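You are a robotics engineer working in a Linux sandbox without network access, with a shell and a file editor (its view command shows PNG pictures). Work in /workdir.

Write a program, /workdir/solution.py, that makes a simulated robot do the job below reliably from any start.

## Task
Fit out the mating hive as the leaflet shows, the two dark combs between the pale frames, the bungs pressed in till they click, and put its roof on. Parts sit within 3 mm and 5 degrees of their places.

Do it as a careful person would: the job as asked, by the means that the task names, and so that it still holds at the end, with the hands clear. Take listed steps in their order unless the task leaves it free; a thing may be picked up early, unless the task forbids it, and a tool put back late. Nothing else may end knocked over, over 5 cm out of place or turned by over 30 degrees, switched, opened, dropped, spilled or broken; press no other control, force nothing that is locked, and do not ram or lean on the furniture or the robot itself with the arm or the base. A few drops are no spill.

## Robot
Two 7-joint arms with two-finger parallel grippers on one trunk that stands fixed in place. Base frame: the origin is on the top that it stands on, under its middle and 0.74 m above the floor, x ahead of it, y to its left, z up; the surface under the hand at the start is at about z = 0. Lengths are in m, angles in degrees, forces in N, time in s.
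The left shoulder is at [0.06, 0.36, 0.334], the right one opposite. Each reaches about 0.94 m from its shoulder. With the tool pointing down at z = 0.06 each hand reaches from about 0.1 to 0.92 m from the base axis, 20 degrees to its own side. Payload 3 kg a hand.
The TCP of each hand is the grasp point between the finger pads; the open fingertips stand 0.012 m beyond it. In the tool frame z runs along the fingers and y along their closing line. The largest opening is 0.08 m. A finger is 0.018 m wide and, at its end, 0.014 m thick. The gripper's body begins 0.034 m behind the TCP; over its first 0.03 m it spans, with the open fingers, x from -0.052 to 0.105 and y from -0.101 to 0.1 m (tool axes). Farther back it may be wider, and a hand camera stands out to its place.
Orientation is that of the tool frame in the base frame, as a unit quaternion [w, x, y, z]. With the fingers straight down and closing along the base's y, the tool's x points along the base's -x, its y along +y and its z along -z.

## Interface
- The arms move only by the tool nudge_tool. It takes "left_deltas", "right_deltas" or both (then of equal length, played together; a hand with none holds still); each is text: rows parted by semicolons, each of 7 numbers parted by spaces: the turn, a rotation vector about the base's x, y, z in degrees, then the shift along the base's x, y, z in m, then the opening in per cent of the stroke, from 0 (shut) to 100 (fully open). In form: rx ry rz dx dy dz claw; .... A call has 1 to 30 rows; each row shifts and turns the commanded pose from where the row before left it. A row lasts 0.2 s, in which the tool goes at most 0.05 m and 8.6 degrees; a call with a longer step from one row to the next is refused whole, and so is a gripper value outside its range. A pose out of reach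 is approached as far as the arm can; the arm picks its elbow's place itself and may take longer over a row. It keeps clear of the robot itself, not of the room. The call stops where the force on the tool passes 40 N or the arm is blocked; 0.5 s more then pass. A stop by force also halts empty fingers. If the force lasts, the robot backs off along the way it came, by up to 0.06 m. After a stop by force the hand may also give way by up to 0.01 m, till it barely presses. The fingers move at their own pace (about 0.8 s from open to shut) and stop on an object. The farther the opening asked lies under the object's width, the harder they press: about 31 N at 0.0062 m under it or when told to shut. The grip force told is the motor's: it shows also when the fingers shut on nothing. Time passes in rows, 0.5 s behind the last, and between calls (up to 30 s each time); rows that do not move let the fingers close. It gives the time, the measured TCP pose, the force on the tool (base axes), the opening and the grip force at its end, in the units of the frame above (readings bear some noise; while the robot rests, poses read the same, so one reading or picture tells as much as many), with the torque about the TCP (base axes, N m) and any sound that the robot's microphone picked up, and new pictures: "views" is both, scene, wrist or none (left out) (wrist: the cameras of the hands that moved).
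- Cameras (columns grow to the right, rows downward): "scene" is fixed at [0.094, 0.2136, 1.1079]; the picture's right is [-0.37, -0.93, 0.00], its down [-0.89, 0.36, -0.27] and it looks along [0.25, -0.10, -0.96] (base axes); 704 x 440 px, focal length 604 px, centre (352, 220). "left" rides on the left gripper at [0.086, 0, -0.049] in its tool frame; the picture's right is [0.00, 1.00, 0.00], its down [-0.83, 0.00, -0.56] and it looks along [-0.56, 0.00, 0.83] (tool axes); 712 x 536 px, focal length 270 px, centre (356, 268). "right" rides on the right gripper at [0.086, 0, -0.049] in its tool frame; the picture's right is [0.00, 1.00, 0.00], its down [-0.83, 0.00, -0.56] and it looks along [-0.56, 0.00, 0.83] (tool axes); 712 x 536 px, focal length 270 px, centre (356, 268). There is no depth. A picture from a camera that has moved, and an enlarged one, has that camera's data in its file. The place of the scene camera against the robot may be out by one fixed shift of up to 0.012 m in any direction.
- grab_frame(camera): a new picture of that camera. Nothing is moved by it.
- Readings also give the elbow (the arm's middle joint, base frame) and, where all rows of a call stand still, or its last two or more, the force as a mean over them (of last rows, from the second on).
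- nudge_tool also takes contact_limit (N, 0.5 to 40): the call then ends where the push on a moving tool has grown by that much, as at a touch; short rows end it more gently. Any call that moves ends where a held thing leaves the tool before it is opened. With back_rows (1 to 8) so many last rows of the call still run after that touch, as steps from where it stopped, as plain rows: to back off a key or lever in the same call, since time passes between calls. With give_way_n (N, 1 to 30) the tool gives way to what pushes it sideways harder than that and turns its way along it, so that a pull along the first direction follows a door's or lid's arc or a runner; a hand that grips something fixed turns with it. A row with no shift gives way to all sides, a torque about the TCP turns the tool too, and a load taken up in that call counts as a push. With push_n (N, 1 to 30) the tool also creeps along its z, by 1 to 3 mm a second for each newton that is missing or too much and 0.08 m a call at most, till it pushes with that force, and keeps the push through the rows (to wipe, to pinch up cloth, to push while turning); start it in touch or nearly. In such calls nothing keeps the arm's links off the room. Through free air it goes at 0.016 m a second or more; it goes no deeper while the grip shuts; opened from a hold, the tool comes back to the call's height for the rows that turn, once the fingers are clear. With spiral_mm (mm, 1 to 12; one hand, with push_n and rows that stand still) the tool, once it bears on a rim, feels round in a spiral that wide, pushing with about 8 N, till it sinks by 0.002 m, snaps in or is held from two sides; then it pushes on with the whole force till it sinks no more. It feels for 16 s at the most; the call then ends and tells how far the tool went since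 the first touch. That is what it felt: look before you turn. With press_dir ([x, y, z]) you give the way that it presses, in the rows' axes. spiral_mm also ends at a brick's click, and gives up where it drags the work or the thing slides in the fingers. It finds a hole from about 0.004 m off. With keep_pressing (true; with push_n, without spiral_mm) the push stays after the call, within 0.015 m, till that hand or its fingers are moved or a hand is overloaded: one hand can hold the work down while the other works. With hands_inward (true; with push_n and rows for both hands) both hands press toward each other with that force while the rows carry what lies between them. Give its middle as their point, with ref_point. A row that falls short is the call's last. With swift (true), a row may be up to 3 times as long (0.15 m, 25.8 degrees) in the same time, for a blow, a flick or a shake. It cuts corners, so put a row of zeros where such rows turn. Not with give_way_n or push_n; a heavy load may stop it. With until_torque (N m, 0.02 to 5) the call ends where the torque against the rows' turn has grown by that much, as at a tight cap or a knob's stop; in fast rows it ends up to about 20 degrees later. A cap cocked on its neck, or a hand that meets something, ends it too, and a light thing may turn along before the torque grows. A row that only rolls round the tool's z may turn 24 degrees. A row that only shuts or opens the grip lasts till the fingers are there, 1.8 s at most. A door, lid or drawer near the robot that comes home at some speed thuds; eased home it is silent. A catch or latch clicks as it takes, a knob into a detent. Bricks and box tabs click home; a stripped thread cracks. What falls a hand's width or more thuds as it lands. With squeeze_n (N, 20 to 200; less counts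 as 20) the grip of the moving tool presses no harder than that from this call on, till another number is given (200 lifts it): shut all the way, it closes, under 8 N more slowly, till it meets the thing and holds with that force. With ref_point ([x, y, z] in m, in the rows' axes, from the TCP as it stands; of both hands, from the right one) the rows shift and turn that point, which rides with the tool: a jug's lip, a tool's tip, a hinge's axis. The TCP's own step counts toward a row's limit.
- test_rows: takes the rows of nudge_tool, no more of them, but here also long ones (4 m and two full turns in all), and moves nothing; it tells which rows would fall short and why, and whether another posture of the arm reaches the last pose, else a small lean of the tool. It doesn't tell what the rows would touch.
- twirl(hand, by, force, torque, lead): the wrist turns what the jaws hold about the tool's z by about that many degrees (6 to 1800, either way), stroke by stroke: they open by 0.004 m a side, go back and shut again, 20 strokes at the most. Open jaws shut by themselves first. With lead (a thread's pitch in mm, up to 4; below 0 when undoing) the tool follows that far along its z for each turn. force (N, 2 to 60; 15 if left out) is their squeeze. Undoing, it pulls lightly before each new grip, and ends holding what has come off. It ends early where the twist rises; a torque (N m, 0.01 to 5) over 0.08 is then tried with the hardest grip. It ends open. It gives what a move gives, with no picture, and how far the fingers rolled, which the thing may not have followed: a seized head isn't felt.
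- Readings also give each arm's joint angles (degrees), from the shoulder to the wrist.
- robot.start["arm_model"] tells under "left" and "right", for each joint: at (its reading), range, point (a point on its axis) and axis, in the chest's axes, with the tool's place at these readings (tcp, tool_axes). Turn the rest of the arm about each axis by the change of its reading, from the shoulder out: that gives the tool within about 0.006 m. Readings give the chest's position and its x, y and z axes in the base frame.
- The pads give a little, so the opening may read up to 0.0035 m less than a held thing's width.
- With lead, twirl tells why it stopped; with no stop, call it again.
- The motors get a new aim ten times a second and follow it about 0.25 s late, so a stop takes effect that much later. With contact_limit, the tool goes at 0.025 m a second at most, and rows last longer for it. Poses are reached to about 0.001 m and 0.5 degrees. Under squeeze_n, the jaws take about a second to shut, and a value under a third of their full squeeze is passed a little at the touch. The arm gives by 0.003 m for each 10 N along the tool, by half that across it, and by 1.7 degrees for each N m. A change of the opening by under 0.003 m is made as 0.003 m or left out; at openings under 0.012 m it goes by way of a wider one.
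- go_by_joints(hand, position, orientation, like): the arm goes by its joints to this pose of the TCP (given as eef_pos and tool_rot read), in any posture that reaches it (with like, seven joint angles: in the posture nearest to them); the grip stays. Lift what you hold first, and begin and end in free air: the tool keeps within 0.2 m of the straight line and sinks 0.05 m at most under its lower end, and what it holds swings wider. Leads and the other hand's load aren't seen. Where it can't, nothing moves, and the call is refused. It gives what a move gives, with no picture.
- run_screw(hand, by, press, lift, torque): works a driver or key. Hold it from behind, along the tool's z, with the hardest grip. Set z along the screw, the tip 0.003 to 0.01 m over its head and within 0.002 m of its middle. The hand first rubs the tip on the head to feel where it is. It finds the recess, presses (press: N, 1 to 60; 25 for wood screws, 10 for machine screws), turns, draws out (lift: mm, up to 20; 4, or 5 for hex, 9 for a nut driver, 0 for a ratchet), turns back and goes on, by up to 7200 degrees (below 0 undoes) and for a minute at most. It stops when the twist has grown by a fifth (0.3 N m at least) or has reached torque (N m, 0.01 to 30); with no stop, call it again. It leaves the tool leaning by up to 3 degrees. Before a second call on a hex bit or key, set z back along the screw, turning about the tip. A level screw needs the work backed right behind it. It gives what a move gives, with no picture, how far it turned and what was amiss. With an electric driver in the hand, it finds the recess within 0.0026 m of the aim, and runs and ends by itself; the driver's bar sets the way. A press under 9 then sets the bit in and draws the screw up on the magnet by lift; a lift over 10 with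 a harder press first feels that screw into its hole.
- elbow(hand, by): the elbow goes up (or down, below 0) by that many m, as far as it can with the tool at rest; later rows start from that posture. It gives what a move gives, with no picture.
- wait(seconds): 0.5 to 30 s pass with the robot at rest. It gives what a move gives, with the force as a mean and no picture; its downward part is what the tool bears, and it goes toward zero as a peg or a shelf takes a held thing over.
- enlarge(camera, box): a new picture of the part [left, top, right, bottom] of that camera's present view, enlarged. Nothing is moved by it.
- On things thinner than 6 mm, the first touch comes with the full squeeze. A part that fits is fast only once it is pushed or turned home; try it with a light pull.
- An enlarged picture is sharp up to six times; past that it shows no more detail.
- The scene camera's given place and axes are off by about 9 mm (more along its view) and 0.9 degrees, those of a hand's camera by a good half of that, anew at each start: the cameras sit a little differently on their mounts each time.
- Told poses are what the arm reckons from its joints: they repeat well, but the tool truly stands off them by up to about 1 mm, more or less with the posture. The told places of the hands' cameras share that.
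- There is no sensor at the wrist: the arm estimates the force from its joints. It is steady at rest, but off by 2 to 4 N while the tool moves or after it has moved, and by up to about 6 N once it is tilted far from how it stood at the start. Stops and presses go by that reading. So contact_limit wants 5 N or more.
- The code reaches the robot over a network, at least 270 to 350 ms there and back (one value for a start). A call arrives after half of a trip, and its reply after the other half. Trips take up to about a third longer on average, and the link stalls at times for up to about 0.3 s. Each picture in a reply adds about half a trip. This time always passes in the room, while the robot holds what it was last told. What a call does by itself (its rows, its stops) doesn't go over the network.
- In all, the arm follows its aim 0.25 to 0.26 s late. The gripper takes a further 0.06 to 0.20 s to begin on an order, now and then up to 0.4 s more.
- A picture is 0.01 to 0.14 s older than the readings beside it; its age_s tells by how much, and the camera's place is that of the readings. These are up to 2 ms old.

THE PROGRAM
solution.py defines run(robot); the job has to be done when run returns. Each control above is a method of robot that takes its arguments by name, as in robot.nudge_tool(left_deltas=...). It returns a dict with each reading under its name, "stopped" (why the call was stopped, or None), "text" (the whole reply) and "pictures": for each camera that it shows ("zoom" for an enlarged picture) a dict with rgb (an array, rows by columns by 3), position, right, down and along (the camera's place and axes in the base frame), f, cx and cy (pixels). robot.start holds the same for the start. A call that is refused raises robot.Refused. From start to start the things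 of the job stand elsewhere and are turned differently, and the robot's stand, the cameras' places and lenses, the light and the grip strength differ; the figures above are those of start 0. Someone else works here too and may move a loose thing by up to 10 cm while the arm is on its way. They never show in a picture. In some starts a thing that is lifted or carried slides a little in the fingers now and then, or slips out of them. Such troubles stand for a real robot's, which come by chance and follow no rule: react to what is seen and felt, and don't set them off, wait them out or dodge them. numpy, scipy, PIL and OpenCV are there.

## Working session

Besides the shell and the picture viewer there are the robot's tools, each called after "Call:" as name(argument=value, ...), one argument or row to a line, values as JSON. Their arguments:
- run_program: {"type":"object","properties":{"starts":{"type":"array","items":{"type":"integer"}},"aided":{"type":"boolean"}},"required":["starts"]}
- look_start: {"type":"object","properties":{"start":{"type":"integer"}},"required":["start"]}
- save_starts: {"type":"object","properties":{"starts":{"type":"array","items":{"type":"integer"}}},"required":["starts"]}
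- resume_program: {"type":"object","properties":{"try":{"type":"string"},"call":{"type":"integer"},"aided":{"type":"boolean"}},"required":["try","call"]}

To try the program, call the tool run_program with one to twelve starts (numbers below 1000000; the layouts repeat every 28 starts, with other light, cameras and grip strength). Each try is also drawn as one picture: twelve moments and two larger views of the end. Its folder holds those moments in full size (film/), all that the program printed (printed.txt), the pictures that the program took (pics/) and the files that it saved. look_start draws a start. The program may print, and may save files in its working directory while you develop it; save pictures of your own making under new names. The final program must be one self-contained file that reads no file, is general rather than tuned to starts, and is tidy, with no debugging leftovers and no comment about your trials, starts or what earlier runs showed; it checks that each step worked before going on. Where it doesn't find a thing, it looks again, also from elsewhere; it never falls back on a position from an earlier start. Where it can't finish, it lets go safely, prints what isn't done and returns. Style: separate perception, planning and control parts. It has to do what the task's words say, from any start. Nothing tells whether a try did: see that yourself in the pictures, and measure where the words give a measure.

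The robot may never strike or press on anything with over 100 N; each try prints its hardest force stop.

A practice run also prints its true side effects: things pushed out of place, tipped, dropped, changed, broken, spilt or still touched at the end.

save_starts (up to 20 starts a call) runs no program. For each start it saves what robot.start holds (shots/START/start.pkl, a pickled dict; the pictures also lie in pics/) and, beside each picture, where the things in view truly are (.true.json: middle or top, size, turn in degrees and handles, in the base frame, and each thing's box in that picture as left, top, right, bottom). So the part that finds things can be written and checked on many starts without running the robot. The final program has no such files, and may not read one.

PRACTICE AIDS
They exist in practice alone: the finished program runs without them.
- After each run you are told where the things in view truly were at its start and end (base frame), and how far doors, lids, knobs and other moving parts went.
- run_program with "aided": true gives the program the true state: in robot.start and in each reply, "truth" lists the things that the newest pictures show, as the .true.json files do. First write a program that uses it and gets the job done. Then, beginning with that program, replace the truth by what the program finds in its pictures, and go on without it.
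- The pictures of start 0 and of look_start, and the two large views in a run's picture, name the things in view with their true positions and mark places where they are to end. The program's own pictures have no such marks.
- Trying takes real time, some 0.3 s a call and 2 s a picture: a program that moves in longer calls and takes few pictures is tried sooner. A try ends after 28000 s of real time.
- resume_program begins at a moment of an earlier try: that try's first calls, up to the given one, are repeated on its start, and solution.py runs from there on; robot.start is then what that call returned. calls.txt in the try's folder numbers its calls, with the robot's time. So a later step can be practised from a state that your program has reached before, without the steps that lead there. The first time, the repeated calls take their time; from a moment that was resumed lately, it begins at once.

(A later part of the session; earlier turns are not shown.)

View /tmp/m.jpg

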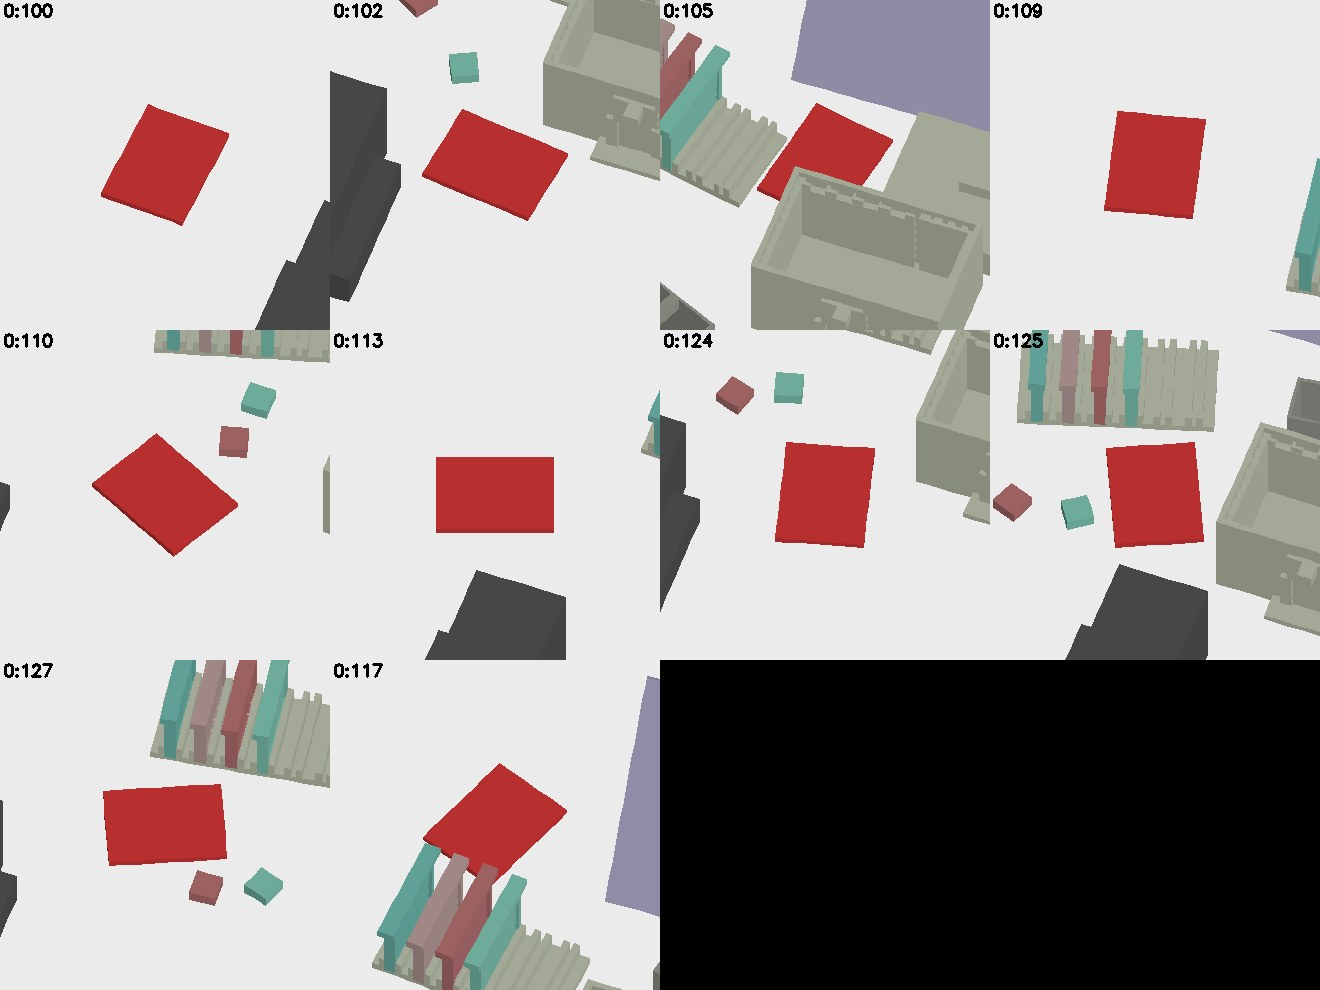

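```bash
cd /workdir; ls; ls src dev; wc -l src/*.py; cat dev/mk.sh; cat dev/build.sh; ps aux | grep python | head
```

```text
__pycache__
dev
pics
runs
shots
solution.py
src
src_026
src_028
src_031
start0
dev:
a.jpg
a.png
b.jpg
build.sh
c2left.npy
cal.py
cal1.py
cal2.py
case.py
col.pkl
col.py
data.py
det.py
det2.py
draw.py
dv.py
ed.py
ev.sh
fake.py
fall.py
falls.pkl
falls.py
fcases.py
flat.py
fs.py
ftest.py
gset.py
gtest.py
hook.py
inject.py
lg.sh
lib0.py
m0.jpg
m1.jpg
m2.jpg
m2.py
m3.py
meas.py
mem.py
mk.sh
mont.py
notch.py
ov.py
ovs.py
plan.py
pm.py
py
resume.sh
room.py
selfc.py
sol.py
st.py
sum.sh
sv.py
t1.py
t2.py
tab.py
top.py
vf.py
why.py

src:
a_geometry.py
b_things.py
c_vision.py
d_detect.py
e_arm.py
f_planner.py
g_control.py
h_job.py
   218 src/a_geometry.py
   497 src/b_things.py
   309 src/c_vision.py
   303 src/d_detect.py
   110 src/e_arm.py
   720 src/f_planner.py
   181 src/g_control.py
   449 src/h_job.py
  2787 total
#!/bin/sh
# usage: mk.sh [probe.py]  -> solution.py with the development hook
cd /workdir; cat src/*.py > dev/sol.py; cat src/*.py dev/hook.py $1 > solution.py; python3 -m py_compile solution.py
#!/bin/sh
cd /workdir; cat src/*.py > dev/sol.py
agent     4866  0.0  0.0   4320  2636 ?        S    08:26   0:00 grep python
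```

```bash
cd /workdir; cat src/a_geometry.py
```

```text
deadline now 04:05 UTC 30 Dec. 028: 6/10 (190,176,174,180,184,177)
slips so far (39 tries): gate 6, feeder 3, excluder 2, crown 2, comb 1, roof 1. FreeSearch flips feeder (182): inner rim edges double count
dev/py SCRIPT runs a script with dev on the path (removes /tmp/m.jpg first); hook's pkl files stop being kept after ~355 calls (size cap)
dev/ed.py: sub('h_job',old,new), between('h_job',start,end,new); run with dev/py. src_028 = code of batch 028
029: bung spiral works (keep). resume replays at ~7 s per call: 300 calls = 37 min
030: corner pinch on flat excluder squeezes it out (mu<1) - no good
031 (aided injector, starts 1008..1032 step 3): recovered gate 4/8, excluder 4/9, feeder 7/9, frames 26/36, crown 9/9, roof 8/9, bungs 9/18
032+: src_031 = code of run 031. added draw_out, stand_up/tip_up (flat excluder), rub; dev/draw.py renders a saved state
"""Fit out the mating hive in the leaflet's order.

The file has five parts: geometry, the things of the job, perception, planning and control.
Poses are 4 x 4 matrices in the base frame; lengths are in m and angles in degrees.
"""
import heapq
import itertools
from contextlib import contextmanager, suppress
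from dataclasses import dataclass, field, replace
from functools import cached_property, lru_cache

import cv2
import numpy as np
from scipy.optimize import least_squares
from scipy.spatial import KDTree
from scipy.spatial.transform import Rotation

MM = 0.001
HANDS = ("left", "right")
X, Y, Z = np.eye(3)


class Trouble(Exception):
    """A step did not work as planned."""


class OutOfReach(Trouble):
    """An arm can't get where it was to go."""


class Slip(Trouble):
    """A thing has slipped out of a hand."""


class DeadEnd(Trouble):
    """There is no way on from the scene as it has been seen."""


# =====================================================================================
# Geometry
# =====================================================================================

def shift(x=0.0, y=0.0, z=0.0):
    pose = np.eye(4)
    pose[:3, 3] = x, y, z
    return pose


def turn(axis, degrees):
    pose = np.eye(4)
    pose[:3, :3] = Rotation.from_euler(axis, degrees, degrees=True).as_matrix()
    return pose


def about(axis, angles):
    """Rotation matrices about y or z for an array of angles in rad."""
    cos, sin, matrices = np.cos(angles), np.sin(angles), np.zeros(np.shape(angles) + (3, 3))
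    i, j, k = (2, 0, 1) if axis == "y" else (0, 1, 2)
    matrices[..., i, i], matrices[..., j, j], matrices[..., k, k] = cos, cos, 1
    matrices[..., j, i], matrices[..., i, j] = sin, -sin
    return matrices


def from_twist(twist):
    """The pose of a shift (m) and a rotation vector (rad)."""
    pose = shift(*twist[:3])
    pose[:3, :3] = Rotation.from_rotvec(twist[3:]).as_matrix()
    return pose


def from_axes(y, z):
    """The turn that has these y and z axes."""
    pose = np.eye(4)
    pose[:3, :3] = np.stack([np.cross(y, z), y, z], axis=1)
    return pose


def inverse(pose):
    result = np.eye(4)
    result[:3, :3] = pose[:3, :3].T
    result[:3, 3] = -pose[:3, :3].T @ pose[:3, 3]
    return result


def apply(pose, points):
    return np.asarray(points, float) @ pose[:3, :3].T + pose[:3, 3]


def unit(vectors):
    return vectors / np.maximum(np.linalg.norm(vectors, axis=-1, keepdims=True), 1e-12)


def rotation_between(start, end):
    """The rotation vector (degrees, base axes) that turns one pose into another."""
    return Rotation.from_matrix(end[:3, :3] @ start[:3, :3].T).as_rotvec(degrees=True)


def gap(start, end):
    """Distance and angle between two poses."""
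    return np.linalg.norm(end[:3, 3] - start[:3, 3]), np.linalg.norm(rotation_between(start, end))


def close(one, two, distance, degrees):
    return bool(np.all(np.array(gap(one, two)) < (distance, degrees)))


def blend(start, end, share):
    pose = from_twist(np.r_[0, 0, 0, np.radians(rotation_between(start, end)) * share]) @ start
    pose[:3, 3] = start[:3, 3] + share * (end[:3, 3] - start[:3, 3])
    return pose


def line(start, end, step=0.02, angle=10.0):
    """Poses along the straight way, the start left out."""
    distance, degrees = gap(start, end)
    count = max(1, int(np.ceil(max(distance / step, degrees / angle))))
    return [blend(start, end, i / count) for i in range(1, count + 1)]


def raised(pose, height):
    return shift(z=height) @ pose


def shift_between(start, end):
    return shift(*(end - start)[:3, 3])


def heading(vector):
    return np.degrees(np.arctan2(vector[1], vector[0]))


def wrap(degrees):
    return (degrees + 180.0) % 360.0 - 180.0


class Boxes:
    """A set of oriented boxes."""

    def __init__(self, centres, axes, halves):
        self.centres, self.axes, self.halves = centres, axes, halves

    @classmethod
    def of(cls, spans):
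        """From rows of x0, x1, y0, y1, z0, z1 in mm."""
        spans = np.sort(np.array(spans, float).reshape(-1, 3, 2), axis=2) * MM
        return cls(spans.mean(2), np.tile(np.eye(3), (len(spans), 1, 1)), np.ptp(spans, axis=2) / 2)

    @classmethod
    def join(cls, sets):
        sets = [cls.of([])] + list(sets)
        return cls(*(np.concatenate([getattr(s, name) for s in sets]) for name in ("centres", "axes", "halves")))

    def at(self, pose):
        return Boxes(apply(pose, self.centres), pose[:3, :3] @ self.axes, self.halves)

    def along(self, poses):
        """A copy at each of several poses."""
        poses = np.asarray(poses)
        centres = self.centres @ poses[:, :3, :3].transpose(0, 2, 1) + poses[:, None, :3, 3]
        axes = poses[:, None, :3, :3] @ self.axes
        return Boxes(centres.reshape(-1, 3), axes.reshape(-1, 3, 3), np.tile(self.halves, (len(poses), 1)))

    def corners(self):
        signs = np.array(list(itertools.product((-1, 1), repeat=3)))
        offsets = np.einsum("bij,bsj->bsi", self.axes, self.halves[:, None] * signs)
        return (self.centres[:, None] + offsets).reshape(-1, 3)

    def local(self, points):
        return ((points - self.centres[:, None]) @ self.axes).transpose(1, 0, 2)

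    def distance(self, points):
        """Signed distance from each point to the nearest box."""
        excess = np.abs(self.local(points)) - self.halves
        distances = np.linalg.norm(np.maximum(excess, 0), axis=2) + np.minimum(excess.max(2), 0)
        return distances.min(1, initial=np.inf)

    def hide(self, eye, points):
        """Which points lie behind a box as seen from the eye."""
        origin = self.local(eye[None])
        ray = self.local(points) - origin
        ray[np.abs(ray) < 1e-9] = 1e-9
        one, two = (-self.halves - origin) / ray, (self.halves - origin) / ray
        enter, leave = np.minimum(one, two).max(2), np.maximum(one, two).min(2)
        return ((enter < leave) & (enter > 0) & (enter < 1)).any(1)

    def cast(self, eye, rays):
        """How far unit rays go from the eye before they meet a box, and that box's index or -1."""
        ranges, indices = np.full(len(rays), np.inf), np.full(len(rays), -1)
        for index, (centre, axes, half) in enumerate(zip(self.centres, self.axes, self.halves)):
            toward = centre - eye
            spare = toward @ toward - half @ half
            near = np.nonzero(rays @ toward > (np.sqrt(spare) if spare > 0 else -np.inf))[0]
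            one, two = ((toward @ axes + sign * half) / (rays[near] @ axes + 1e-12) for sign in (-1, 1))
            enter, leave = np.minimum(one, two).max(1), np.maximum(one, two).min(1)
            first = (enter < leave) & (enter > 0) & (enter < ranges[near])
            ranges[near[first]], indices[near[first]] = enter[first], index
        return ranges, indices

    def grown(self, margin):
        return Boxes(self.centres, self.axes, self.halves + margin)

    def clearance(self, other, enough=0.03):
        """The gap to another set by separating axes; negative where they overlap."""
        offsets = other.centres[None] - self.centres[:, None]
        reach = [np.einsum("bij,bj->bi", np.abs(s.axes), s.halves) for s in (self, other)]
        mine, theirs = np.nonzero((np.abs(offsets) - reach[0][:, None] - reach[1][None]).max(2) < enough)
        if not len(mine):
            return enough
        a, b = self.axes[mine].transpose(0, 2, 1), other.axes[theirs].transpose(0, 2, 1)
        crossed = np.cross(a[:, :, None], b[:, None]).reshape(-1, 9, 3)
        crossed = np.where(np.linalg.norm(crossed, axis=2, keepdims=True) < 1e-6, a[:, :1], crossed)
        axes = unit(np.concatenate([a, b, crossed], axis=1))
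        apart = np.abs(axes @ offsets[mine, theirs][..., None])
        apart -= np.abs(axes @ self.axes[mine]) @ self.halves[mine][..., None]
        apart -= np.abs(axes @ other.axes[theirs]) @ other.halves[theirs][..., None]
        return min(enough, apart.max(axis=(1, 2)).min())
```

```bash
cd /workdir; cat src/b_things.py
```

```text
# =====================================================================================
# The things of the job
# =====================================================================================
# Every shape is drawn in mm as it stands in the finished hive: origin under its middle,
# x toward the hive's back, y along the hive, z up.

def both_sides(material, *span, axis):
    mirrored = list(span)
    mirrored[2 * axis:2 * axis + 2] = -span[2 * axis + 1], -span[2 * axis]
    return [(material, *span), (material, *mirrored)]


def walls(material, x, y, thickness, bottom, top):
    return (both_sides(material, x - thickness, x, -y, y, bottom, top, axis=0)
            + both_sides(material, thickness - x, x - thickness, y - thickness, y, bottom, top, axis=1))


def spread(low, high, step):
    count = max(1, int(round((high - low) / step)))
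    return low + (np.arange(count) + 0.5) * (high - low) / count


def columns(rows):
    return [np.array(column) for column in zip(*rows)]


@dataclass
class Resting:
    """One way in which a shape lies on the table, with coloured points that then show and one at its middle."""
    pose: np.ndarray
    points: np.ndarray
    normals: np.ndarray
    materials: np.ndarray
    mark: np.ndarray
    mark_material: str


@dataclass
class Skin:
    """Points spread evenly over a shape's faces, and which of them show from each of some directions."""
    points: np.ndarray
    normals: np.ndarray
    materials: np.ndarray
    exposure: np.ndarray

    def exposed(self, directions):
        return self.exposure[tuple(np.rint(3 * directions + 3).astype(int).T)]


class Shape:
    """Boxes with materials, and the points on their edges and faces that a camera can check."""

    def __init__(self, blocks, labels=(), step=5, symmetry=2):
        self.boxes = self.screens = self.bulk = Boxes.of([block[1:] for block in blocks])
        self.step, self.material, self.symmetry = step * MM, blocks[0][0], symmetry
        main = Boxes.of([block[1:] for block in blocks if block[0] == self.material]).corners()
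        self.extent = main.min(0), main.max(0)
        self.paint = Boxes.of([block[1:] for block in [*blocks, *labels]]), [block[0] for block in [*blocks, *labels]]
        self.edges, self.faces = [], []
        for index, block in enumerate(blocks):
            self._add_block(block[0], self.boxes.centres[index], self.boxes.halves[index])
        for material, *span in labels:
            self._add_label(material, Boxes.of([span]))
        self.middle = np.mean(self.extent, axis=0)

    def _free(self, points):
        return self.boxes.distance(points) > 0

    def _add_block(self, material, centre, half):
        axes = np.eye(3)
        for k in range(3):
            i, j = (k + 1) % 3, (k + 2) % 3
            for a, b in itertools.product((-1, 1), repeat=2):
                one, two = a * axes[i], b * axes[j]
                points = centre + (one + two) * half + np.outer(spread(-half[k], half[k], self.step), axes[k])
                convex = np.all([self._free(points + 1e-4 * d) for d in (one + two, one - two, two - one)], axis=0)
                self.edges += [(p, axes[k], one, two, material, True) for p in points[convex]]
            grid = np.array([u * axes[i] + v * axes[j] for u in spread(-half[i], half[i], 2 * self.step)
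                             for v in spread(-half[j], half[j], 2 * self.step)])
            for normal in (axes[k], -axes[k]):
                points = centre + normal * half + grid
                self.faces += [(p, normal, material, 4 * half[i] * half[j] / len(grid))
                               for p in points[self._free(points + 1e-4 * normal)]]

    def _add_label(self, material, label):
        centre, half, axes = label.centres[0], label.halves[0], np.eye(3)
        self.faces = [(p, n, material if label.distance(p[None])[0] < 1e-4 else m, a) for p, n, m, a in self.faces]
        for k in (0, 1):
            for side in (axes[1 - k], -axes[1 - k]):
                for along in spread(-half[k], half[k], self.step):
                    rim = unit(axes[2] + 0.01 * side)
                    self.edges.append((centre + side * half + along * axes[k], axes[k], axes[2], rim, material, True))

    def add_ring(self, material, y, z, radius, slopes, crease=True):
        """A round edge between two faces whose normals rise by so many degrees from the outward direction."""
        for spin in about("z", spread(0, 2 * np.pi, 0.14)):
            normals = [spin @ turn("y", -slope)[:3, 0] for slope in slopes]
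            self.edges.append(((radius * spin[:, 0] + [0, y, z]) * MM, spin[:, 1], *normals, material, crease))

    def add_cylinder(self, material, radius, bottom, top):
        angles = np.linspace(0, 2 * np.pi, 25)
        radials = np.stack([np.cos(angles), np.sin(angles), 0 * angles], axis=1)
        for one, two in zip(radials, radials[1:]):
            radial, arc = unit(one + two), radius * angles[1]
            for z in spread(bottom, top, 2.5):
                self.edges.append(((radial * radius + Z * z) * MM, Z, one, two, material, False))
                self.faces.append(((radial * radius + Z * z) * MM, radial, material, 2.5 * arc * MM ** 2))
            self.faces += [((radial * radius * share + Z * z) * MM, normal, material, radius * arc / 4 * MM ** 2)
                           for share in (0.5, 0.87) for z, normal in ((top, Z), (bottom, -Z))]

    def _surround(self):
        """Points just outside the outline, each with the normals of the two faces that meet there."""
        half, axes, rows = np.ptp(self.extent, axis=0) / 2, np.eye(3), []
        for k, a, b in itertools.product(range(3), (-1, 1), (-1, 1)):
            one, two = a * axes[(k + 1) % 3], b * axes[(k + 2) % 3]
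            rows += [(self.middle + (one + two) * (half + max(4 * MM, 0.06 * half.max())) + along * axes[k], one, two)
                     for along in spread(-half[k], half[k], half.max() / 2)]
        return columns(rows)

    def _resting(self, pose, sides, focus):
        points, normals, materials, _ = columns(self.faces)
        up = pose[2, :3]
        top = (normals @ up > 0.5) & ~self.screens.hide(self.middle + 100 * up, points + MM * normals)
        outer = (np.abs(normals @ up) < 0.5) & (((points - self.middle) * normals).sum(1) > 0)
        groups = [top & (materials == material) for material in sorted(set(materials[top]))]
        groups += [outer & (materials == self.material)] * sides
        random = np.random.default_rng(0)
        chosen = np.concatenate([random.choice(np.nonzero(group)[0], 24 if self.material in materials[group] else 10)
                                 for group in groups])
        mark = np.argmin(np.linalg.norm(np.cross(points - self.middle - np.array(focus) * MM, up), axis=1) + ~top)
        return Resting(pose, points[chosen], normals[chosen], materials[chosen], points[mark], materials[mark])

    def finish(self, rests=(np.eye(4),), sides=False, focus=(0, 0, 0)):
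        """Rests are the ways in which it can lie; with sides, its walls show better than its top."""
        self.edges, self.surround = columns(self.edges), self._surround()
        self.rests = [self._resting(pose, sides, focus) for pose in rests]
        return self

    def resting(self, pose):
        return max(self.rests, key=lambda rest: rest.pose[2, :3] @ pose[2, :3])

    def is_at_rest(self, pose):
        """Whether a pose is one of those in which it lies at the start."""
        difference = self.resting(pose).pose[2] - pose[2]
        return np.linalg.norm(difference[:3]) < 0.04 and abs(difference[3]) < 3 * MM

    def half_turns(self, pose):
        """The poses that fill the same outline as this one but differ from it."""
        axes = "xyz" if self.symmetry == 1 else "x"
        return [pose @ shift(*self.middle) @ turn(axis, 180) @ shift(*-self.middle) for axis in axes]

    def right_way_up(self, pose):
        """The excluder is the same either way up."""
        return self.half_turns(pose)[0] if self is EXCLUDER and pose[2, 2] < -0.3 else pose

    @cached_property
    def skin(self):
        *faces, areas = columns(self.faces)
        chosen = np.searchsorted(np.cumsum(areas), spread(0, areas.sum(), areas.sum() / 240))
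        points, normals, materials = (column[chosen] for column in faces)
        exposure = [~self.screens.hide(self.middle + 0.35 * unit(np.array(direction)), points + MM * normals)
                    for direction in itertools.product(range(-3, 4), repeat=3)]
        return Skin(points, normals, materials, np.reshape(exposure, (7, 7, 7, -1)))


HIVE_RIM = 137
GROOVE = -42
NOTCHES = (-16, 20, 56, 92)
HOLES = (-75, 75)
IN_RACK = [shift(z=8 * MM)]


def hive_shape():
    blocks = walls("yellow", 82, 127, 6, 0, HIVE_RIM) + [("yellow", -76, 76, -121, 121, 0, 12)]
    blocks += both_sides("liner", -68, 68, 113, 121, 12, 125, axis=1)
    blocks += both_sides("liner", 68, 76, -121, GROOVE - 3.5, 12, 125, axis=0)
    blocks += both_sides("liner", 68, 76, GROOVE + 3.5, 121, 12, 114, axis=0)
    starts = [GROOVE + 3.5] + [y + 11 for y in NOTCHES]
    for start, end in zip(starts, [y - 11 for y in NOTCHES] + [121]):
        blocks += both_sides("liner", 68, 76, start, end, 114, 125, axis=0)
    blocks += [("yellow", -117, -82, -50, 50, 6, 12)]
    blocks += both_sides("metal", -87, -82, 30.5, 38, 12, 70.5, axis=1)
    blocks += both_sides("metal", -90, -87, 23, 38, 12, 70.5, axis=1)
    return Shape(blocks, step=6, symmetry=1).finish(sides=True)


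def frame_shape(label, wax):
    blocks = [("pale", -75, 75, -10, 10, 90, 100), ("liner", -55, 55, -7, 7, 0, 7), (wax, -55, 55, -3, 3, 7, 90)]
    blocks += both_sides("liner", 55, 61.5, -7, 7, 0, 90, axis=0)
    return Shape(blocks, [(label, -20, 20, -7, 7, 100, 100.1)], step=4).finish(IN_RACK)


def crown_shape():
    shape = Shape([("pine", -75, 75, -120, 120, 0, 6), ("cork", -7, 7, -35, 35, 6, 26)], step=6)
    for y in HOLES:
        shape.add_ring("pine", y, 6, 12.5, (90, 180))
        shape.faces = [face for face in shape.faces if np.hypot(face[0][0], face[0][1] - y * MM) > 14 * MM]
    return shape.finish()


def bung_shape():
    """Of its rounded head only the outline shows as an edge."""
    shape = Shape([("cork", -17, 17, -17, 17, 7, 23), ("cork", -11, 11, -11, 11, 0, 7)], symmetry=12)
    shape.edges, shape.faces = [], []
    slabs = Boxes.of([(-16.2, 16.2, -4.3, 4.3, 7.2, 22), (-10.4, 10.4, -2.8, 2.8, 0, 8)])
    shape.screens = slabs.along([turn("z", angle) for angle in range(0, 180, 30)])
    shape.bulk = Boxes.of([(-15, 15, -15, 15, 7, 23)])
    shape.add_cylinder("cork", 17, 7, 22.5)
    shape.add_cylinder("cork", 11, 0, 7)
    shape.add_ring("cork", 0, 0, 11, (-90, 0))
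    for z, radius, slopes in ((6.9, 17, (-50, 0)), (21.8, 17, (0, 45)), (23, 15.8, (45, 90))):
        shape.add_ring("cork", 0, z, radius, slopes, crease=False)
    return shape.finish()


def roof_shape():
    blocks = [("metal", -90, 90, -135, 135, 42, 44), ("cork", -8, 8, -45, 45, 44, 64)]
    return Shape(blocks + walls("yellow", 90, 135, 6, 0, 42), step=7).finish()


def rack_shape():
    blocks = [("brown", -60, 60, -125, 125, 0, 8)]
    for y, half in ((-100, 3.5), (-60, 4), (-20, 8), (20, 8), (60, 8), (100, 8)):
        blocks += [("brown", -60, 60, y + side * half, y + side * (half + 7), 8, 28) for side in (-1, 1)]
    return Shape(blocks, step=10, symmetry=1).finish(focus=(0, -110, 0))


def leaflet_shape():
    """A card that leans back from its foot line; only its margins are plain paper."""
    shape = Shape([("paper", -3, 0, -210, 210, 0, 315)], step=12, symmetry=1)
    shape.faces = [face for face in shape.faces if abs(face[0][1]) > 0.19 or face[0][2] < 0.02]
    return shape.finish([turn("y", 33)])


def gate_shape():
    """It lies tilted on its knob, or flat with the knob up."""
    rests = [shift(z=1.9 * MM) @ turn("y", -75.9), shift(z=2 * MM) @ turn("y", 90)]
    blocks = [("metal", -2, 2, -30, 30, 0, 100), ("red", -21.7, -2, -9, 9, 79.7, 98.5)]
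    return Shape(blocks, step=3, symmetry=1).finish(rests)


def feeder_shape():
    blocks = walls("white", 66.5, 31.5, 3, 0, 105)
    blocks += [("white", -63.5, 63.5, -28.5, 28.5, 0, 3), ("white", -6, 6, -28.5, 28.5, 85, 105)]
    shape = Shape(blocks, step=4)
    shape.bulk = Boxes.of([(-66.5, 66.5, -31.5, 31.5, 0, 105)])
    return shape.finish(sides=True)


HIVE = hive_shape()
GATE = gate_shape()
EXCLUDER = Shape([("blue", -75, 75, -3, 3, 0, 112)], step=4).finish(IN_RACK, sides=True)
FEEDER = feeder_shape()
COMB = frame_shape("red", "comb")
FOUNDATION = frame_shape("white", "wax")
CROWN = crown_shape()
BUNG = bung_shape()
ROOF = roof_shape()
RACK = rack_shape()
LEAFLET = leaflet_shape()


PALM = Boxes.of([(-23, 23, -103, 103, -60, -34), (-33, 33, -105, 105, -125, -60), (-54, 0, -20, 20, -85, -40),
                 (72, 114, -16, 16, -80, -36), (30, 90, -8, 8, -100, -60), (-47, 47, -47, 47, -200, -100)])


@lru_cache(64)
def finger_boxes(opening):
    inner = opening / MM / 2
    blocks = (both_sides("", -9, 9, inner, inner + 14, -5, 12, axis=1)
              + both_sides("", -10, 10, inner + 6, inner + 20, -14, -5, axis=1)
              + both_sides("", -11, 11, inner + 6, inner + 27, -34, -14, axis=1))
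    return Boxes.of([block[1:] for block in blocks])


@lru_cache(64)
def hand_boxes(opening):
    """Fingers, body, camera and wrist in the tool frame."""
    return Boxes.join([finger_boxes(opening), PALM])


@dataclass(eq=False)
class Hold:
    """A place to pinch a thing, in its own frame and in mm."""
    point: tuple
    axis: np.ndarray  # the closing line
    width: float
    depth: float  # how far the fingertips reach below the point
    spare: float  # opening beyond the width on the way in
    cost: float = 0.0
    fits: bool = False  # whether the thing can be put in its seat by this hold
    tilts: tuple = (0, 15, -15, 30, -30, 38, 45)
    flips: tuple = (1, -1)


@dataclass(eq=False)
class Thing:
    name: str
    shape: Shape
    holds: list = ()
    seat: np.ndarray = None  # its place in the hive's frame
    stops: tuple = ()  # heights over the seat (mm) just before it enters something narrow
    lays: list = ()  # the ways in which it can be set on the bare table
    pads: list = ()  # points (mm) over which the fingertips can press to slide it on the table
    finger_floor: float = 0.0  # the height in the hive (mm) under which there is no room for the fingers beside it
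    slack: float = 4.3  # how far (mm) over its seat a touch counts as having arrived
    standoff: float = 0.0  # how far (mm) it keeps off the hive's front wall down to its first stop
    pose: np.ndarray = None  # None while it is in a hand or isn't found
    lost_at: np.ndarray = None  # the point where it was when it went missing
    clicked: bool = False

    @property
    def boxes(self):
        return self.shape.boxes.at(self.pose)

    @property
    def middle(self):
        return apply(self.pose, self.shape.middle)

    @property
    def upright(self):
        return self.pose is not None and self.pose[2, 2] > 0.95

    @property
    def may_sink(self):
        """Whether it can fall to the bottom of the hive, where no hand can get at it."""
        return self.shape in (GATE, EXCLUDER, FEEDER, COMB, FOUNDATION)

    def lose(self):
        """Note that it isn't seen where it was. The hive keeps its place until it is seen elsewhere."""
        if self.pose is not None:
            self.lost_at, self.pose = self.middle, self.pose if self.shape is HIVE else None

    @contextmanager
    def imagined_at(self, pose):
        present, self.pose = self.pose, pose
        try:
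            yield
        finally:
            self.pose = present


def seat_at(x, y, z):
    return shift(x * MM, y * MM, z * MM)


def gate():
    holds = [Hold((-14, 0, 89), Y, 18, 7.5, 22, fits=True, tilts=(0, -5, -10, -15), flips=(1,))]
    holds += [Hold((0, 0, z), Y, 60, 12, spare, abs(z - 50) / 30 + (20 - spare) / 8)
              for z in (50, 35, 65, 20) for spare in (20, 10)]
    holds += [Hold((0, y, z), X, 4, 5, 16, 1) for y, z in ((-20, 30), (20, 30), (0, 10))]
    return Thing("gate", GATE, holds, seat_at(-84.2, 0, 12), (66,), [rest.pose for rest in GATE.rests],
                 [(0, 0, z) for z in (50, 70, 30)], standoff=7)


def excluder():
    holds = [Hold((x, 0, 102), Y, 6, depth, 14, (10 - depth) / 8 + abs(x) / 20, True)
             for x in (0, -45, 45) for depth in (10, 6)]
    holds += [Hold((x, 0, z), Y, 6, 6, 14, 1) for x, z in itertools.product((-65, 0, 65), (10, 56, 102))]
    pads = [(x, 0, z) for x, z in itertools.product((0, -40, 40), (56, 30, 82))]
    return Thing("excluder", EXCLUDER, holds, seat_at(0, GROOVE, 12), (131,), pads=pads)


def feeder():
    holds = [Hold((0, 0, 100), X, 12, depth, 20, (15 - depth) / 8, True) for depth in (15, 11)]
    holds += [Hold((x, 0, 100), Y, 63, depth, 16, 1 + abs(x) / 30 + (17 - depth) / 5)
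              for x in (0, -30, 30) for depth in (17, 6)]
    holds += [Hold((x, 0, z), Y, 63, 10, 16, 3) for x, z in ((-58, 85), (58, 85), (-58, 20), (58, 20), (0, 8))]
    holds += [Hold((x, y, 100), axis, 3, 10, 16, 3)
              for x, y, axis in ((-65, 0, X), (65, 0, X), (-20, -30, Y), (-20, 30, Y), (20, -30, Y), (20, 30, Y))]
    return Thing("feeder", FEEDER, holds, seat_at(0, -79, 12), (131,), [np.eye(4)], [(0, 0, 52), (0, 0, 90)])


def frame(name, shape, notch):
    holds = [Hold((x, 0, 95), Y, 20, depth, spare, cost + abs(x) / 20, True)
             for x in (0, -35, 35) for depth, spare, cost in ((7, 6, 0), (2, 4, 3))]
    holds += [Hold((x, 0, 95), Z, 10, 8, 14) for x in (-73.5, 73.5)]
    holds += [Hold((x, y, 95), Z, 10, 2.7, 14, 2) for x in (-40, 0, 40) for y in (-7, 7)]
    holds += [Hold((x, 0, z), Y, 14, 5, 10, 1) for x, z in ((-58, 45), (58, 45), (-58, 10), (58, 10), (0, 4))]
    lays = [shift(z=10 * MM) @ turn("x", angle) for angle in (90, -90)]
    pads = [(0, 0, 95), (-58, 0, 45), (58, 0, 45), (0, 0, 4)]
    return Thing(name, shape, holds, seat_at(0, notch, 24), (123, 28), lays, pads, 126 if shape is FOUNDATION else 0)


def crown_board():
    pads = [(0, 0, 16)] + [(x, y, 3) for x in (-45, 45) for y in (0, -85, 85)]
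    return Thing("crown board", CROWN, [Hold((0, 0, 16), X, 14, 7, 24, fits=True)], seat_at(0, 0, 125), (22,),
                 [np.eye(4)], pads)


def bung(name, hole):
    holds = [Hold((0, 0, 15), turn("z", angle)[:3, 0], 34, 5.5, 16, fits=True) for angle in range(0, 180, 30)]
    holds += [Hold((0, 0, 11.5), Z, 23, 5, 16, 1)]
    return Thing(name, BUNG, holds, seat_at(0, hole, 124), (25,), [np.eye(4)], [(0, 0, 15)], slack=10)


def roof():
    holds = [Hold((0, 0, 54), X, 16, 7, 24, fits=True)] + [Hold((x, 0, 10), X, 6, 12, 20, 2) for x in (-87, 87)]
    return Thing("roof", ROOF, holds, seat_at(0, 0, 121), (40,), [np.eye(4)], [(0, 0, 54)])


def job_parts():
    """The parts in the leaflet's order."""
    return [gate(), excluder(), feeder(), frame("first comb", COMB, NOTCHES[1]), frame("second comb", COMB, NOTCHES[2]),
            frame("first pale frame", FOUNDATION, NOTCHES[0]), frame("second pale frame", FOUNDATION, NOTCHES[3]),
            crown_board(), bung("first bung", HOLES[0]), bung("second bung", HOLES[1]), roof()]


class Scene:
    """Where the things are, as far as they have been seen."""

    TABLE = Boxes.of([(-400, 1400, -1400, 1400, -100, 0)])
    POST = Boxes.join([Boxes.of([(-100, 60, -55, 55, 0, 80), (-100, 90, -30, 30, 80, 130)]),
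                       Boxes.of([(-25, 25, -22, 22, 0, 1000)]).at(shift(-0.005, 0, 0.12) @ turn("y", -10))])
    FEET = Boxes.of([(-100, 135, y - 60, y + 60, 0, 140) for y in (-360, 360)]
                    + [(-100, 90, y - 95, y + 95, 0, 50) for y in (-360, 360)])
    UNSEEN = Boxes.of([(150, 900, -800, 800, 0, 170), (620, 900, -800, 800, 0, 270)])
    WALLS = Boxes.of([(-900, 900, -1100, -880, 0, 1200), (500, 700, -1000, 1000, 0, 250)])

    def __init__(self):
        self.hive, self.rack, self.leaflet = Thing("hive", HIVE), Thing("rack", RACK), Thing("leaflet", LEAFLET)
        self.parts = job_parts()
        self.gate, self.excluder, self.feeder, *frames, self.crown, first_bung, second_bung, self.roof = self.parts
        self.things = [self.hive, self.leaflet, self.roof, self.excluder, *frames, self.rack, self.crown, self.feeder,
                       first_bung, second_bung, self.gate]  # the plainest first, since they hide the others
        self.fitted = []
        self.centre = None  # where the hive stood at first, in the middle of the table

    def work_area(self):
        return (0.08, self.centre[1] - 0.68), (self.centre[0] + 0.47, self.centre[1] + 0.68)

    def set_pose(self, thing, pose):
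        """Nothing reaches into the table, and the hive takes the parts in it along."""
        if pose is None:
            return thing.lose()
        pose = raised(thing.shape.right_way_up(pose), -min(thing.shape.screens.at(pose).corners()[:, 2].min(), 0))
        for part in self.fitted if thing is self.hive else ():
            part.pose = pose @ part.seat
        thing.pose = pose

    def known(self, without=()):
        return [thing for thing in self.things if thing.pose is not None and thing not in without]

    def obstacles(self, without=(), table=True):
        walls = self.WALLS.at(shift(0.35, 0.2) if self.centre is None else shift(*self.centre))
        fixed = [self.POST, self.FEET, walls] + [self.TABLE] * table + [self.UNSEEN] * (self.leaflet.pose is None)
        return Boxes.join(fixed + [thing.boxes for thing in self.known(without)])

    def screens(self, without=()):
        """What can hide a thing from a camera."""
        return Boxes.join(thing.shape.bulk.at(thing.pose) for thing in self.known(without))

    def solids(self, without=()):
        """What nothing can reach into."""
        return Boxes.join([self.TABLE] + [thing.shape.screens.at(thing.pose) for thing in self.known(without)])

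    def paint(self, without=()):
        """The boxes of the table and of the things whose colours are known, and their materials."""
        things = self.known([*without, self.leaflet])
        table = Boxes.of([(-70, self.centre[0] / MM + 500, -690, 690, -100, 0)]).at(shift(y=self.centre[1]))
        return (Boxes.join([table] + [thing.shape.paint[0].at(thing.pose) for thing in things]),
                ["table"] + [material for thing in things for material in thing.shape.paint[1]])

    def pits(self, load):
        """The spaces over the things into which a load must not fall."""
        things = [self.hive] * load.may_sink + [self.rack, self.feeder] * (load is self.gate)
        spans = [(thing.pose, thing.shape.extent[1] / MM + 25) for thing in things if thing.upright]
        return [Boxes.of([(-x, x, -y, y, 0, 2000)]).at(pose) for pose, (x, y, _) in spans]

    def leans(self, part):
        """Whether a part touches another thing, and so may rest on it."""
        return part.boxes.clearance(Boxes.join(thing.boxes for thing in self.known([part]))) < 2.5 * MM

    def lies_flat(self, part):
        return part is self.excluder and part.boxes.corners()[:, 2].max() < 11 * MM

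    def walls(self):
        """The plain upright sides of the heavy things: for each the thing, a frame at its foot and half its length."""
        for thing, quarter in itertools.product((self.hive, self.roof, self.rack), range(4)):
            if thing.upright and thing.pose[2, 3] < 4 * MM and (thing, quarter) != (self.hive, 2):
                out, half = np.roll(thing.shape.extent[1][:2], quarter)
                yield thing, shift(*thing.pose[:2, 3]) @ turn("z", heading(thing.pose[:, 0]) + 90 * quarter) @ shift(out), half

    def twins(self, part):
        """The parts of the same shape that are still to be fitted, itself among them."""
        return [twin for twin in self.parts if twin.shape is part.shape and twin not in self.fitted]

    def count_fitted(self, part):
        part.pose = self.hive.pose @ part.seat
        self.fitted.append(part)

    def seats(self, part, hive=None):
        """The poses, all alike by its symmetry, in which a part sits in the hive."""
        seat = (self.hive.pose if hive is None else hive) @ part.seat
        return [seat @ turn("z", angle) for angle in range(0, 360, 360 // part.shape.symmetry)]
```

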